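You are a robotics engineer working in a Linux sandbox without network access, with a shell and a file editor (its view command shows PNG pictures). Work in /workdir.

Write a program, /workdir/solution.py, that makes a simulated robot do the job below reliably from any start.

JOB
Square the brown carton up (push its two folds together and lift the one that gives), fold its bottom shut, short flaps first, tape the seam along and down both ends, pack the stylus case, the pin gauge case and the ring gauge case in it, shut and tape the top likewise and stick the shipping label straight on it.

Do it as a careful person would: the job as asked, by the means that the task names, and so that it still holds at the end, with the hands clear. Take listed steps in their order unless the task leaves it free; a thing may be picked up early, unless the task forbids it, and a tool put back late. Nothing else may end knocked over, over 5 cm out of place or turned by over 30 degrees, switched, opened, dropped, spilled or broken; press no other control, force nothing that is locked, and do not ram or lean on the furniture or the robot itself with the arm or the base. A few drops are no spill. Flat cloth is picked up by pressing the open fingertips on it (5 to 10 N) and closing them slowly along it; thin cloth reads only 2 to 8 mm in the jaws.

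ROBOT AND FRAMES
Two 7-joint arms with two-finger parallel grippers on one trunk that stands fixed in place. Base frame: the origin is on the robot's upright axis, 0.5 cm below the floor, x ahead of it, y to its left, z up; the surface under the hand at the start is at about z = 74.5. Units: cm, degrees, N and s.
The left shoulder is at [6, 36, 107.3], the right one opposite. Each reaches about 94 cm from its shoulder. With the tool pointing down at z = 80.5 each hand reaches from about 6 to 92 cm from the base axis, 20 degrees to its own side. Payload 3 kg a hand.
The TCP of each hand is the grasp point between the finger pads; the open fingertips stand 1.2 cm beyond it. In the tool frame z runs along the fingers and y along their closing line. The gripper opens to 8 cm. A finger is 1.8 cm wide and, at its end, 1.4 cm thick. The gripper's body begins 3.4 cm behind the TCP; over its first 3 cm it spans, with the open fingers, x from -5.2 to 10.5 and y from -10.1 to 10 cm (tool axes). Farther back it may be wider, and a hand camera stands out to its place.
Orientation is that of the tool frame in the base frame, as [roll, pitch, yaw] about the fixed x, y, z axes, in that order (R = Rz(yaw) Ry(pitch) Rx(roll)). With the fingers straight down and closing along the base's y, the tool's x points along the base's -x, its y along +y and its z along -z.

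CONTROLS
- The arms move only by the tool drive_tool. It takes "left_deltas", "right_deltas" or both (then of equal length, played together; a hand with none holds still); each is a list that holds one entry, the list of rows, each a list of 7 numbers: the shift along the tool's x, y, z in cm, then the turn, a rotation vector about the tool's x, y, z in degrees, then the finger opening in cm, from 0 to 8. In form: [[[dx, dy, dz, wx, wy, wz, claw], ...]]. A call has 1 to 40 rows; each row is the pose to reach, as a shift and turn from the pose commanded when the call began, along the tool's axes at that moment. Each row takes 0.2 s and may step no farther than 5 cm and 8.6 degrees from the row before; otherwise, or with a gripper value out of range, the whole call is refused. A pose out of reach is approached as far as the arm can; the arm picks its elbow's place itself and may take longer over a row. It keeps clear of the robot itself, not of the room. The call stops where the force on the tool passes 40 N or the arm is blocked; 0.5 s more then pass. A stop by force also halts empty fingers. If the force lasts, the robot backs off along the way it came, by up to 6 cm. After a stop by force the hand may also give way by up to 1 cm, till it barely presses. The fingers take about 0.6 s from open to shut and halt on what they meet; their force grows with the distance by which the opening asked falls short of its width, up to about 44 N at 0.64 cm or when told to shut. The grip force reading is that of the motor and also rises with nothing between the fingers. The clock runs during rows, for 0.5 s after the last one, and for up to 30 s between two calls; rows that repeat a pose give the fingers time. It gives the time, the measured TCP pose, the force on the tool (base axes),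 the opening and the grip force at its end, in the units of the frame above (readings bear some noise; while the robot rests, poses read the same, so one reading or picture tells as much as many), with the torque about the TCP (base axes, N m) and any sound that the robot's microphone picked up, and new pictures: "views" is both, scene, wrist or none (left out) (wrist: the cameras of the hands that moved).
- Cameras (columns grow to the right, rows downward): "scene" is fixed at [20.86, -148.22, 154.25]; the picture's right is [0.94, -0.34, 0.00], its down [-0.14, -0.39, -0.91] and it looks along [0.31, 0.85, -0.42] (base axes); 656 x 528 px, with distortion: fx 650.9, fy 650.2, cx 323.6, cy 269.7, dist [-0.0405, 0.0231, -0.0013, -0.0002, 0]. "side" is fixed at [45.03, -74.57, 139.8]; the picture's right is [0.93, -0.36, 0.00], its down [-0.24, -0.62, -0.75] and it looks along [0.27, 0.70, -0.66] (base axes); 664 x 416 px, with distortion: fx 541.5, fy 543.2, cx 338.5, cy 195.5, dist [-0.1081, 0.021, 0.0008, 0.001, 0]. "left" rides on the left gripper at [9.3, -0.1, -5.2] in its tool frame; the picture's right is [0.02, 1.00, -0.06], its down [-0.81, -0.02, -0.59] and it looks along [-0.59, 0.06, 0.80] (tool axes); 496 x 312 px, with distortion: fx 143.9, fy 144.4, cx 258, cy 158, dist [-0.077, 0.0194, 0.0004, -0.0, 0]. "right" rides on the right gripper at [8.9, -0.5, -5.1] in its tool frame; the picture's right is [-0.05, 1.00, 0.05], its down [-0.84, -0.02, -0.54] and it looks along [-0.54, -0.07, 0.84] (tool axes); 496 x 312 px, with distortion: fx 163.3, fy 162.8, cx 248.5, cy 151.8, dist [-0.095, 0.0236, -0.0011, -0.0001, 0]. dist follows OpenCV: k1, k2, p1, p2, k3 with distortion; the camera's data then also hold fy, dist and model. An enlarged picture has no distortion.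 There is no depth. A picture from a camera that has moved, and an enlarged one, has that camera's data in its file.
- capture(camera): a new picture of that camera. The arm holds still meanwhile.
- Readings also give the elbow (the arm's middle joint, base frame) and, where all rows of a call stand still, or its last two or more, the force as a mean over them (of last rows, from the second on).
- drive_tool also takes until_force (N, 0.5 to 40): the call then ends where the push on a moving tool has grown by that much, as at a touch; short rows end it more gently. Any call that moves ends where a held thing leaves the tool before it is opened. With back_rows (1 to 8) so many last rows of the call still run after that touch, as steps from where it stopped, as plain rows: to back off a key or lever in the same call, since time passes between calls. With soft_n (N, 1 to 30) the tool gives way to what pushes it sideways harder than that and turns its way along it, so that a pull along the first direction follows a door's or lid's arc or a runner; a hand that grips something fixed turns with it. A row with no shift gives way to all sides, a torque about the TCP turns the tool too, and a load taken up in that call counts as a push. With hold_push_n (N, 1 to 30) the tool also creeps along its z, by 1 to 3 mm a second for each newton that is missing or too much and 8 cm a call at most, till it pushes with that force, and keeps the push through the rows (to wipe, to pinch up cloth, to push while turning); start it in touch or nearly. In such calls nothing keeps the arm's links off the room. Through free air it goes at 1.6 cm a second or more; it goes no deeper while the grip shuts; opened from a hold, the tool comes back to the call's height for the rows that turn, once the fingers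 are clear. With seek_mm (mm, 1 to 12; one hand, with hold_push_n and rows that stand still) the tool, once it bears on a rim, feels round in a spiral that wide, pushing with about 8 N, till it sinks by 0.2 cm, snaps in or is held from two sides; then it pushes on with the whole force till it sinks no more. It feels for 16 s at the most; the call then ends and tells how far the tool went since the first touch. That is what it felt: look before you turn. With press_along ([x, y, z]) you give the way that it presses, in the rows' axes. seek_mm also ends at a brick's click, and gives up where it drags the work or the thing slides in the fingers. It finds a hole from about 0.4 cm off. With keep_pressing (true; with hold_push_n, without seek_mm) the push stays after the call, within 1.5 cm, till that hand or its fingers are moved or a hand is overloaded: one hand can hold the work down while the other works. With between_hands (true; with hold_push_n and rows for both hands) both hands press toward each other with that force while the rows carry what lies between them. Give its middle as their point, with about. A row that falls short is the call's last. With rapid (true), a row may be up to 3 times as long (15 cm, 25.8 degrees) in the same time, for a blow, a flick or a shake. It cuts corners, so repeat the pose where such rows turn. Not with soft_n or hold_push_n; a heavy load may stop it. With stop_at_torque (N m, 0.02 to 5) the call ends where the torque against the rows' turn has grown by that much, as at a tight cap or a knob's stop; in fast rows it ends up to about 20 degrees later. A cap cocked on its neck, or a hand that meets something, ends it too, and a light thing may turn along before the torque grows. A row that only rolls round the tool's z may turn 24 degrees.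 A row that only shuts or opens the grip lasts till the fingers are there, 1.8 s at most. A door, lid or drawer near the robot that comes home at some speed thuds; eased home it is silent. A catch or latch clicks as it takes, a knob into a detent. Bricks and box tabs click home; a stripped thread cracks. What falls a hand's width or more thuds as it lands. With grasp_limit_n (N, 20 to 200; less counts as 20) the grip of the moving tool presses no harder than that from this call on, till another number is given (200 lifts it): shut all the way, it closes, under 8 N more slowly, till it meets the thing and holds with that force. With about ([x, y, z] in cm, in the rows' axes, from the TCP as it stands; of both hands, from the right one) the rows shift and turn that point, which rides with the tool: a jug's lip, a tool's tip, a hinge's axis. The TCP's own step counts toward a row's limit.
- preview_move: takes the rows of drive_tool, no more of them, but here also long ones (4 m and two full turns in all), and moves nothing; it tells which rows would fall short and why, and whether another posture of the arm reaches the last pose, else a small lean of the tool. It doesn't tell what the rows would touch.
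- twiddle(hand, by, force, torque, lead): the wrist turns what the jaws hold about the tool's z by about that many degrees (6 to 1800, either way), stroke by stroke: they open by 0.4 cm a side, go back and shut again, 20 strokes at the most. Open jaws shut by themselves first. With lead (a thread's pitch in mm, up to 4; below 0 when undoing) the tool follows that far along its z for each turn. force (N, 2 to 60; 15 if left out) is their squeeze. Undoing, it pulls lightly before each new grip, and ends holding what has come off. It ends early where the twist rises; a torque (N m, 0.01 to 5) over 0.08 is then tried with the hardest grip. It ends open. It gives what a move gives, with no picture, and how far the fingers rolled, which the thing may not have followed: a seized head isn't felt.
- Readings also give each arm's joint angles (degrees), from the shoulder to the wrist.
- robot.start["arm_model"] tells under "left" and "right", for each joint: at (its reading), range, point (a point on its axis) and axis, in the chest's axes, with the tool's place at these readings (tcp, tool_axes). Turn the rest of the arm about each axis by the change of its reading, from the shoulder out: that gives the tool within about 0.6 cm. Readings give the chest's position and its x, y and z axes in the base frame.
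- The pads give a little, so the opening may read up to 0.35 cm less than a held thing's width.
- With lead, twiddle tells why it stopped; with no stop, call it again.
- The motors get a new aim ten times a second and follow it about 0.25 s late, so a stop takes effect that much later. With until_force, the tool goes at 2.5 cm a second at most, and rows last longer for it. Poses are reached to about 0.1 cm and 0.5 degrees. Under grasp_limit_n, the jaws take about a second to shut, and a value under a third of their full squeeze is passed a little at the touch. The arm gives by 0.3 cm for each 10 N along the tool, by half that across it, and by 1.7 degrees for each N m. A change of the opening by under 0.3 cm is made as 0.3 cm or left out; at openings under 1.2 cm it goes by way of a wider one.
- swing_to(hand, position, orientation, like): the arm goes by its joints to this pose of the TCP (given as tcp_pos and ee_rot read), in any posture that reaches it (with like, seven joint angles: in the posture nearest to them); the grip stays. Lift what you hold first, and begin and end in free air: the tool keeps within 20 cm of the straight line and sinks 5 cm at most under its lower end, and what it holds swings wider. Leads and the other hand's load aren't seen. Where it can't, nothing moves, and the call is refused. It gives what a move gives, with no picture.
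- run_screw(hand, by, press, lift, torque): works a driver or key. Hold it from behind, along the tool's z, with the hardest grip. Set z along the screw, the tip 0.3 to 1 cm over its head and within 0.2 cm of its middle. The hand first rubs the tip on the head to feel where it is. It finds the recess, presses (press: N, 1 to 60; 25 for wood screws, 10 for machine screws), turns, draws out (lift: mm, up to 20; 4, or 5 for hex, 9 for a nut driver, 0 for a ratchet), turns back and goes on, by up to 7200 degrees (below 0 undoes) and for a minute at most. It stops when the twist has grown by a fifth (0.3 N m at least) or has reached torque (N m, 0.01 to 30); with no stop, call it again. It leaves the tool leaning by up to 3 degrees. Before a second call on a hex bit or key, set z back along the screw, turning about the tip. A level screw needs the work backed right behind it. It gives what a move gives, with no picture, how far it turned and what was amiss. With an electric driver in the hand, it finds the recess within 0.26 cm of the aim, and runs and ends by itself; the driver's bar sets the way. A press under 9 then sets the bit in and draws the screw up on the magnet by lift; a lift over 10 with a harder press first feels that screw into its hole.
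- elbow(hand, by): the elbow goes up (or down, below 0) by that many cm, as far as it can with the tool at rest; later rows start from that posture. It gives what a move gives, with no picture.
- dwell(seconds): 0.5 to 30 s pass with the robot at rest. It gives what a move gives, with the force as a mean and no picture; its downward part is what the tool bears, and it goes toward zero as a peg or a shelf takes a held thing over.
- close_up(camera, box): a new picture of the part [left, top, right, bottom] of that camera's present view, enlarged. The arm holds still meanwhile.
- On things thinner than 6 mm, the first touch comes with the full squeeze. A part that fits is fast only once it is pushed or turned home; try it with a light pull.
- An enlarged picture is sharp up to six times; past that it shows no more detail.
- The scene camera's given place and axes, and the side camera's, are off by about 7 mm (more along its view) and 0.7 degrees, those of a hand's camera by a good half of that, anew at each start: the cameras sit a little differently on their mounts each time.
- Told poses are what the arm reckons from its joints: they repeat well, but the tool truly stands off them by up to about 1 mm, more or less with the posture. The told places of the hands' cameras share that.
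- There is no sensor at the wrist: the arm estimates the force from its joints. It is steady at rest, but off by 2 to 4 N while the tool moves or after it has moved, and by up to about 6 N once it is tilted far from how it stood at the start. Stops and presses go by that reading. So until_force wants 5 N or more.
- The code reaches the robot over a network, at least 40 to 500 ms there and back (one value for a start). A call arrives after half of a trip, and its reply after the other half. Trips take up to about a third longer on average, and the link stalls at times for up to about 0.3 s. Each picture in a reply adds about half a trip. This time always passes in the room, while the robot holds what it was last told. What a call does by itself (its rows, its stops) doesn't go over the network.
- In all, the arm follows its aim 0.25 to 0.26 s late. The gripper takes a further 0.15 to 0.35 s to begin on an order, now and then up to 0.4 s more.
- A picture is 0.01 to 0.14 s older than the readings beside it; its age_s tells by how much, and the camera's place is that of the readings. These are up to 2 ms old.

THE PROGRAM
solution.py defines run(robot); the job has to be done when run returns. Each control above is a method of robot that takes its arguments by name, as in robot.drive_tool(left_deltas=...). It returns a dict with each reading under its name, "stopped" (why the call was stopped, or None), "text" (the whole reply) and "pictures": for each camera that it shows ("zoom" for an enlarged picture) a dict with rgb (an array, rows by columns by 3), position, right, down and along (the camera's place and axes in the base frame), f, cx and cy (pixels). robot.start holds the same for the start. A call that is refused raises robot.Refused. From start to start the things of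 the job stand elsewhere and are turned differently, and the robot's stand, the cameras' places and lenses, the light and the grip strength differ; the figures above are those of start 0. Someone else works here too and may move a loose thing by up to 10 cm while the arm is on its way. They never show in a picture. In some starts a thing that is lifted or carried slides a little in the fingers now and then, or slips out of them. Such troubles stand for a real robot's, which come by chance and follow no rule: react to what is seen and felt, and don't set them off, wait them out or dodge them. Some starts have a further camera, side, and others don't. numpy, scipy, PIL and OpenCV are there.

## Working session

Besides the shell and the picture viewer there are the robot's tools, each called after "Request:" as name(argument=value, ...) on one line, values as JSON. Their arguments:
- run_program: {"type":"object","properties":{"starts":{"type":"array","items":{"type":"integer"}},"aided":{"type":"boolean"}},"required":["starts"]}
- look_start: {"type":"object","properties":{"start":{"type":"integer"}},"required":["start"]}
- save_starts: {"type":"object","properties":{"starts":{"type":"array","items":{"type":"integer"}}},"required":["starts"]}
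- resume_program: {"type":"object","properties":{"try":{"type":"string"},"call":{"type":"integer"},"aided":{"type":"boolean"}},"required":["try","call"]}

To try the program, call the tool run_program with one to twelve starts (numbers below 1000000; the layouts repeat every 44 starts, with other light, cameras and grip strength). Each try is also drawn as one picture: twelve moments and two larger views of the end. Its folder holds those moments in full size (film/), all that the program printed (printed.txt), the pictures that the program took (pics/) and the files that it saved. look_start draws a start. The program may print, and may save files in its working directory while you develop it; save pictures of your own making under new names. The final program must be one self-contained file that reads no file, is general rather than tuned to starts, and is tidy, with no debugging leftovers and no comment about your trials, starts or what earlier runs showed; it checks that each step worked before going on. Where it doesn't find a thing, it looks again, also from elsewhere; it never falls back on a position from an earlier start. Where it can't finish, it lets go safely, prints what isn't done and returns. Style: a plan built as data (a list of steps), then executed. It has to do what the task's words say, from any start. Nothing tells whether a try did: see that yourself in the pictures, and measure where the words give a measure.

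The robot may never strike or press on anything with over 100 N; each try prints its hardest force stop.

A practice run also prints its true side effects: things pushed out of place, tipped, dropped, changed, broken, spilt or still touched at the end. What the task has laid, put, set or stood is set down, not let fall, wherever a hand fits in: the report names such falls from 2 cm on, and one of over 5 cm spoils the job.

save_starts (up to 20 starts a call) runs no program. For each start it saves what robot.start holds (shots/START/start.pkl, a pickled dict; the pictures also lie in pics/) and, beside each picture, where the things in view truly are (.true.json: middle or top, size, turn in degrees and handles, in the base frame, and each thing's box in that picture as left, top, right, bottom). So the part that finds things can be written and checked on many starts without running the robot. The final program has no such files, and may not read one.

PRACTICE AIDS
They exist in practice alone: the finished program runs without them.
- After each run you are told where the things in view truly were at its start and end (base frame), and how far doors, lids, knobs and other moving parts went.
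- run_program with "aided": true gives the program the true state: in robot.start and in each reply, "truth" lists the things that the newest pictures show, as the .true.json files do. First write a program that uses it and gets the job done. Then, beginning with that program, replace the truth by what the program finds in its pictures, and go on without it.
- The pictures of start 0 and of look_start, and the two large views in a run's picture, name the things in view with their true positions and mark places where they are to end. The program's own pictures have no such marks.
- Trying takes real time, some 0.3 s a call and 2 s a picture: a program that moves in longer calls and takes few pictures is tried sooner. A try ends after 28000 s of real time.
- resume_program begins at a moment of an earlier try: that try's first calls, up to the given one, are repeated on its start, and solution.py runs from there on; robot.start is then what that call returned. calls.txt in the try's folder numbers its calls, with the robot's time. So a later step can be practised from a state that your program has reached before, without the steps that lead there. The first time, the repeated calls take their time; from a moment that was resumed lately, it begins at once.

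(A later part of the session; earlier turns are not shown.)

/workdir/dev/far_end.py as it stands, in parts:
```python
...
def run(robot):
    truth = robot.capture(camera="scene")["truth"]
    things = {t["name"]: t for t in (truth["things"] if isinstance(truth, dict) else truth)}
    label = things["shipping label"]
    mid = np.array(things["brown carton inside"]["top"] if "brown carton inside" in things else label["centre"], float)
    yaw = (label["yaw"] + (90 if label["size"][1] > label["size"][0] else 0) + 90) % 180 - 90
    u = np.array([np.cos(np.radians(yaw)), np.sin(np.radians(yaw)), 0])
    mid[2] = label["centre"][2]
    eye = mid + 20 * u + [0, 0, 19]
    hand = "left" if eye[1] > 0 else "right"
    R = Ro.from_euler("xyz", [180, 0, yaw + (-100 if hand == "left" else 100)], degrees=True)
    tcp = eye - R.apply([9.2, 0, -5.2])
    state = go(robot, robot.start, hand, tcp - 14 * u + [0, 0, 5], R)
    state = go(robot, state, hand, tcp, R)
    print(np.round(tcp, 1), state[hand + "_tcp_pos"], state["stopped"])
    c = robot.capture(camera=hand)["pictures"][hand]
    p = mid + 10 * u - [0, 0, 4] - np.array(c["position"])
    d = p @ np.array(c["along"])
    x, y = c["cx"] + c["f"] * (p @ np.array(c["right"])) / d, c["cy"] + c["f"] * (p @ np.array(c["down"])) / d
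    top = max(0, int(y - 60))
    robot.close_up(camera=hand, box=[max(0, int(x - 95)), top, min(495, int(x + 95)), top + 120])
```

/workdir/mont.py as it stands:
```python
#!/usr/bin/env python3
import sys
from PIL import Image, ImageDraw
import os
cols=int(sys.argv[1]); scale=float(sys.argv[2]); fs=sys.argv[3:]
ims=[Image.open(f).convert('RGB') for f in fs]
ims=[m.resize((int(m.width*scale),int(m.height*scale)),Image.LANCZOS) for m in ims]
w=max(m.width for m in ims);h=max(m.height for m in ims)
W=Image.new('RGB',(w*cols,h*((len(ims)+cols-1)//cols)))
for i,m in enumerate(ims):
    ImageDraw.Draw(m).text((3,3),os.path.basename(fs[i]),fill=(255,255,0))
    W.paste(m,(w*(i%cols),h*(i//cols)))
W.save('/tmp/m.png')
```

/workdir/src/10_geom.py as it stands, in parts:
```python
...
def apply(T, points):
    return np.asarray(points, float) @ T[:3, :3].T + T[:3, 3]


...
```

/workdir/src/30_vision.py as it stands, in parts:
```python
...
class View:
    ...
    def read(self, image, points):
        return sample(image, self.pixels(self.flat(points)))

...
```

View /tmp/m.png

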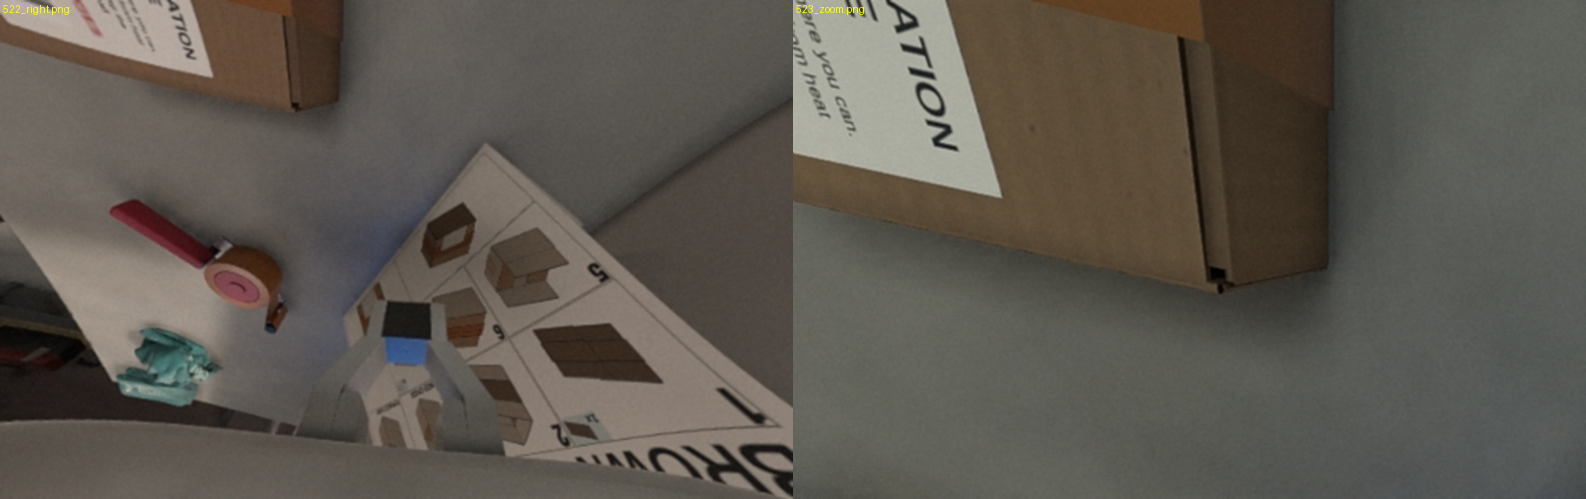

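```bash
cd /workdir; python3 - <<'E'
s=open('dev/far_end.py').read()
s=s.replace("R.apply([9.2, 0, -5.2])","R.apply([3.5, 0, -5.2])").replace('(-100 if hand == "left" else 100)','(-92 if hand == "left" else 92)')
open('dev/far_end.py','w').write(s)
E
cp dev/far_end.py solution.py
```

```text
(no output)
```

Request:
resume_program(try="134_start137", call=512, aided=true)

```text
start 137: the program ran to its end; ended at 1168 s after 5 calls; force stops 0; side effects: none; picture: runs/138_start137/film.png
truly, at the start (base frame, cm): brown carton middle [61.5, -10.8, 74.6], turned -91.0 degrees; stylus case middle [66.4, 10.8, 75.6], turned -105.0 degrees; brown carton inside top [56.9, -10.7, 82.0], turned -91.0 degrees; pin gauge case middle [56.7, 10.5, 75.8], turned 77.0 degrees; ring gauge case middle [79.6, 9.9, 75.9], turned 180.0 degrees; shipping label middle [87.5, 18.3, 81.9], turned -100.0 degrees; brown carton back bottom flap middle [52.5, -25.2, 75.5], turned to 0.0 degrees (shut 90.0, open 0.0); brown carton front bottom flap middle [52.6, -10.7, 74.6], turned to 0.0 degrees (shut 90.0, open 0.0); brown carton left bottom flap middle [53.0, -8.6, 75.2], turned to 0.0 degrees (shut 90.0, open 0.0); brown carton back wall middle [61.3, -25.3, 75.5], turned to 178.0 degrees (shut 90.0, open 0.0); brown carton left wall middle [61.5, -8.7, 75.2], turned to 2.0 degrees (shut 90.0, open 0.0); brown carton back top flap middle [70.2, -25.3, 75.5], turned to 0.0 degrees (shut 90.0, open 0.0); brown carton left top flap middle [69.9, -8.7, 75.2], turned to 0.0 degrees (shut 90.0, open 0.0); brown carton front top flap middle [70.3, -10.9, 74.6], turned to 0.0 degrees (shut 90.0, open 0.0); red tape gun middle [58.0, -43.9, 77.3], turned 33.0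 degrees; label feeder middle [90.1, 17.8, 78.1], turned -100.0 degrees
truly, at the end (base frame, cm): brown carton middle [59.1, -8.2, 79.7], turned -171.0 degrees; stylus case middle [64.1, -1.3, 76.4], turned 85.0 degrees; brown carton inside top [57.9, -0.9, 75.2], turned -171.0 degrees; pin gauge case middle [52.7, -1.1, 76.5], turned -75.0 degrees; ring gauge case middle [58.9, 2.7, 76.6], turned -80.0 degrees; shipping label middle [57.9, -3.4, 85.1], turned -81.0 degrees; brown carton left top flap middle [63.6, 0.1, 84.5], turned to 90.0 degrees (shut 90.0, open 0.0); brown carton left wall middle [67.3, 0.7, 79.7], turned to 89.7 degrees (shut 90.0, open 0.0); brown carton back top flap middle [57.2, 2.8, 84.9], turned to 90.2 degrees (shut 90.0, open 0.0); brown carton front top flap middle [58.5, -4.6, 84.9], turned to 90.3 degrees (shut 90.0, open 0.0); label feeder middle [90.1, 17.8, 78.1], turned -100.0 degrees; brown carton left bottom flap middle [63.6, 0.1, 74.9], turned to 89.7 degrees (shut 90.0, open 0.0); brown carton back wall middle [56.6, 6.4, 79.7], turned to 90.3 degrees (shut 90.0, open 0.0); brown carton right top flap middle [52.1, -1.8, 84.5], turned to 90.0 degrees (shut 90.0, open 0.0); brown carton back bottom flap middle [57.2, 2.8, 74.6], turned to 90.0 degrees (shut 90.0, open 0.0); brown carton front bottom flap middle [58.5, -4.6, 74.6], turned to 90.0 degrees (shut 90.0, open 0.0)
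truly, parts that move: brown carton back bottom flap turns from 90 (shut) to 0 (open) degrees: 0 at the start, 0 to 90.3 on the way, 90 at the end; brown carton front bottom flap turns from 90 (shut) to 0 (open) degrees: 0 at the start, -1.4 to 90.4 on the way, 90 at the end; brown carton left bottom flap turns from 90 (shut) to 0 (open) degrees: 0 at the start, 0 to 108.6 on the way, 89.7 at the end; brown carton back wall turns from 90 (shut) to 0 (open) degrees: 178 at the start, 45 to 178 on the way, 90.3 at the end; brown carton left wall turns from 90 (shut) to 0 (open) degrees: 2 at the start, 2 to 135 on the way, 89.7 at the end; brown carton back top flap turns from 90 (shut) to 0 (open) degrees: 0 at the start, -139.2 to 90.3 on the way, 90.2 at the end; brown carton left top flap turns from 90 (shut) to 0 (open) degrees: 0 at the start, -139.1 to 109.3 on the way, 90 at the end; brown carton front top flap turns from 90 (shut) to 0 (open) degrees: 0 at the start, -136 to 90.3 on the way, 90.3 at the end
[77.2  5.7 98.9] [77.22, 5.48, 99.01] None
```

Request:
resume_program(try="134_start43", call=494, aided=true)

```text
start 43: the program ran to its end; ended at 1165 s after 5 calls; force stops 0; side effects: none; picture: runs/139_start43/film.png
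truly, at the start (base frame, cm): brown carton middle [58.2, -18.5, 74.6], turned -124.0 degrees; stylus case middle [63.0, 19.3, 75.8], turned -130.0 degrees; brown carton inside top [54.5, -15.9, 81.4], turned -124.0 degrees; pin gauge case middle [60.8, 7.0, 76.0], turned 22.0 degrees; ring gauge case middle [76.3, 10.1, 76.1], turned -176.0 degrees; shipping label middle [83.5, -0.1, 81.9], turned -100.0 degrees; brown carton back top flap middle [57.7, -34.3, 75.4], turned to 0.0 degrees (shut 90.0, open 0.0); brown carton back wall middle [50.7, -29.5, 75.4], turned to 178.0 degrees (shut 90.0, open 0.0); brown carton right top flap middle [56.0, -36.1, 74.8], turned to -0.0 degrees (shut 90.0, open 0.0); brown carton front top flap middle [65.2, -23.3, 74.6], turned to 0.0 degrees (shut 90.0, open 0.0); brown carton left top flap middle [66.3, -21.0, 75.2], turned to 0.0 degrees (shut 90.0, open 0.0); brown carton right wall middle [49.3, -31.6, 74.8], turned to 2.0 degrees (shut 90.0, open 0.0); brown carton left wall middle [59.6, -16.5, 75.2], turned to 2.0 degrees (shut 90.0, open 0.0); brown carton back bottom flap middle [43.6, -24.7, 75.4], turned to 0.0 degrees (shut 90.0, open 0.0); brown carton right bottom flap middle [42.6, -27.0, 74.8], turned to -0.0 degrees (shut 90.0, open 0.0); brown carton left bottom flap middle [52.8, -11.9, 75.2], turned to 0.0 degrees (shut 90.0, open 0.0)
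truly, at the end (base frame, cm): brown carton middle [60.1, -20.8, 79.7], turned -179.0 degrees; stylus case middle [65.9, -13.7, 76.5], turned 85.0 degrees; brown carton inside top [60.0, -13.9, 75.2], turned -179.0 degrees; pin gauge case middle [54.7, -14.1, 76.7], turned 96.0 degrees; ring gauge case middle [60.7, -11.6, 76.6], turned -92.0 degrees; shipping label middle [60.1, -15.7, 85.0], turned -89.0 degrees; brown carton left top flap middle [65.9, -13.9, 84.4], turned to 89.9 degrees (shut 90.0, open 0.0); brown carton left wall middle [69.3, -13.8, 79.7], turned to 89.7 degrees (shut 90.0, open 0.0); brown carton front top flap middle [60.0, -17.4, 84.8], turned to 90.3 degrees (shut 90.0, open 0.0); brown carton back top flap middle [59.9, -10.5, 84.8], turned to 90.3 degrees (shut 90.0, open 0.0); label feeder middle [86.1, -0.5, 78.1], turned -100.0 degrees; brown carton left bottom flap middle [65.9, -13.9, 74.9], turned to 89.7 degrees (shut 90.0, open 0.0); carton leaflet middle [94.6, -35.7, 87.6], turned -97.0 degrees; brown carton back wall middle [59.9, -7.0, 79.7], turned to 90.3 degrees (shut 90.0, open 0.0); brown carton right top flap middle [54.1, -14.0, 84.4], turned to 89.9 degrees (shut 90.0, open 0.0); brown carton front bottom flap middle [60.0, -17.4, 74.6], turned to 90.0 degrees (shut 90.0, open 0.0)
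truly, parts that move: brown carton back top flap turns from 90 (shut) to 0 (open) degrees: 0 at the start, -141.2 to 90.4 on the way, 90.3 at the end; brown carton back wall turns from 90 (shut) to 0 (open) degrees: 178 at the start, 45 to 178 on the way, 90.3 at the end; brown carton right top flap turns from 90 (shut) to 0 (open) degrees: -0 at the start, -138.3 to 109.7 on the way, 89.9 at the end; brown carton front top flap turns from 90 (shut) to 0 (open) degrees: 0 at the start, -136.6 to 90.3 on the way, 90.3 at the end; brown carton left top flap turns from 90 (shut) to 0 (open) degrees: 0 at the start, -139.8 to 109.2 on the way, 89.9 at the end; brown carton right wall turns from 90 (shut) to 0 (open) degrees: 2 at the start, 2 to 135 on the way, 89.7 at the end; brown carton left wall turns from 90 (shut) to 0 (open) degrees: 2 at the start, 2 to 135 on the way, 89.7 at the end; brown carton back bottom flap turns from 90 (shut) to 0 (open) degrees: 0 at the start, 0 to 90.4 on the way, 90 at the end
[ 80.2 -17.   98.8] [80.11, -17.0, 98.99] None
```

Request:
resume_program(try="134_start139", call=460, aided=true)

```text
start 139: the program ran to its end; ended at 1169 s after 5 calls; force stops 1, the hardest at 40 N; side effects: none; picture: runs/140_start139/film.png
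truly, at the start (base frame, cm): brown carton middle [70.2, -19.6, 74.0], turned -48.0 degrees; stylus case middle [63.0, -5.4, 75.1], turned -153.0 degrees; brown carton inside top [67.2, -22.2, 81.8], turned -48.0 degrees; pin gauge case middle [75.6, 0.6, 75.3], turned -36.0 degrees; ring gauge case middle [54.8, 11.6, 75.4], turned -3.0 degrees; shipping label middle [79.0, 15.7, 81.3], turned -68.0 degrees; label feeder middle [81.5, 16.7, 77.5], turned -68.0 degrees; yellow lead plug middle [68.5, 37.5, 74.5], turned 163.0 degrees; brown carton left bottom flap middle [62.9, -23.6, 74.6], turned to 0.0 degrees (shut 90.0, open 0.0); brown carton front bottom flap middle [63.8, -25.2, 74.0], turned to 0.0 degrees (shut 90.0, open 0.0); black lead plug middle [65.4, 48.1, 74.5], turned -168.0 degrees; brown carton left wall middle [69.0, -18.2, 74.6], turned to 2.0 degrees (shut 90.0, open 0.0); brown carton back bottom flap middle [73.9, -36.6, 74.9], turned to 0.0 degrees (shut 90.0, open 0.0); green lead plug middle [54.4, 50.7, 74.5], turned -168.0 degrees; brown carton right bottom flap middle [75.4, -37.7, 74.2], turned to -0.0 degrees (shut 90.0, open 0.0); brown carton left top flap middle [75.0, -12.9, 74.6], turned to 0.0 degrees (shut 90.0, open 0.0)
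truly, at the end (base frame, cm): brown carton middle [58.1, -15.4, 78.6], turned 179.0 degrees; stylus case middle [64.2, -6.0, 75.8], turned -90.0 degrees; brown carton inside top [58.2, -7.6, 74.6], turned 179.0 degrees; pin gauge case middle [53.2, -4.8, 76.0], turned 89.0 degrees; ring gauge case middle [59.4, -5.4, 76.1], turned 90.0 degrees; shipping label middle [58.1, -10.4, 83.4], turned -91.0 degrees; brown carton left top flap middle [63.9, -7.6, 82.8], turned to 89.9 degrees (shut 90.0, open 0.0); brown carton left wall middle [67.7, -7.7, 78.6], turned to 89.9 degrees (shut 90.0, open 0.0); brown carton front top flap middle [58.1, -11.5, 83.2], turned to 90.2 degrees (shut 90.0, open 0.0); brown carton back top flap middle [58.2, -3.7, 83.2], turned to 90.2 degrees (shut 90.0, open 0.0); brown carton left bottom flap middle [63.9, -7.6, 74.3], turned to 89.7 degrees (shut 90.0, open 0.0); carton leaflet middle [103.8, -17.1, 87.1], turned -72.0 degrees; brown carton back wall middle [58.2, 0.2, 78.6], turned to 90.1 degrees (shut 90.0, open 0.0); brown carton right top flap middle [52.4, -7.5, 82.8], turned to 89.9 degrees (shut 90.0, open 0.0); brown carton front bottom flap middle [58.1, -11.5, 74.0], turned to 90.0 degrees (shut 90.0, open 0.0); brown carton back bottom flap middle [58.2, -3.7, 74.0], turned to 90.0 degrees (shut 90.0, open 0.0)
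truly, parts that move: brown carton left bottom flap turns from 90 (shut) to 0 (open) degrees: 0 at the start, 0 to 109.7 on the way, 89.7 at the end; brown carton front bottom flap turns from 90 (shut) to 0 (open) degrees: 0 at the start, -1.3 to 90.3 on the way, 90 at the end; brown carton left wall turns from 90 (shut) to 0 (open) degrees: 2 at the start, 2 to 135 on the way, 89.9 at the end; brown carton back bottom flap turns from 90 (shut) to 0 (open) degrees: 0 at the start, 0 to 90.3 on the way, 90 at the end; brown carton right bottom flap turns from 90 (shut) to 0 (open) degrees: -0 at the start, -4.1 to 109.8 on the way, 89.7 at the end; brown carton left top flap turns from 90 (shut) to 0 (open) degrees: 0 at the start, -139.7 to 108.5 on the way, 89.9 at the end; brown carton back wall turns from 90 (shut) to 0 (open) degrees: 178 at the start, 45 to 178 on the way, 90.1 at the end; brown carton right wall turns from 90 (shut) to 0 (open) degrees: 2 at the start, 2 to 135 on the way, 89.9 at the end
[ 78.3 -11.4  97.2] [78.19, -11.48, 97.23] None
```

```bash
cd /workdir; cp /tmp/final_134.py solution.py; md5sum solution.py; fs=""; for s in 137 43 139; do d=$(ls -dt runs/*_start$s | head -1); echo $d; fs="$fs $(ls $d/pics/*zoom.png | tail -1)"; done; ./mont.py 3 1.2 $fs
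```

```text
87ff269983f584076e5ef2fd6bd6cb0c  solution.py
runs/138_start137
runs/139_start43
runs/140_start139
```

View /tmp/m.png

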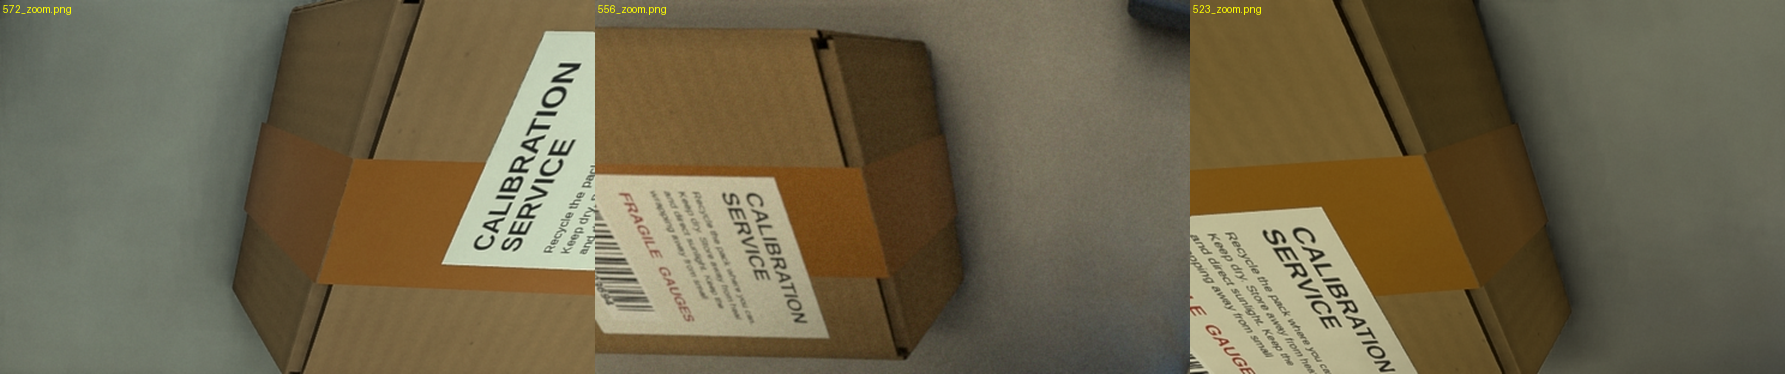

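```bash
cd /workdir; md5sum solution.py runs/134_start*/solution.py | awk '{print $1}' | sort | uniq -c; python3 -c "import solution; print(callable(solution.run))"; grep -nE 'truth|\bopen\(|imwrite|pickle' solution.py; wc -l solution.py
```

```text
     13 87ff269983f584076e5ef2fd6bd6cb0c
True
2239 solution.py
```

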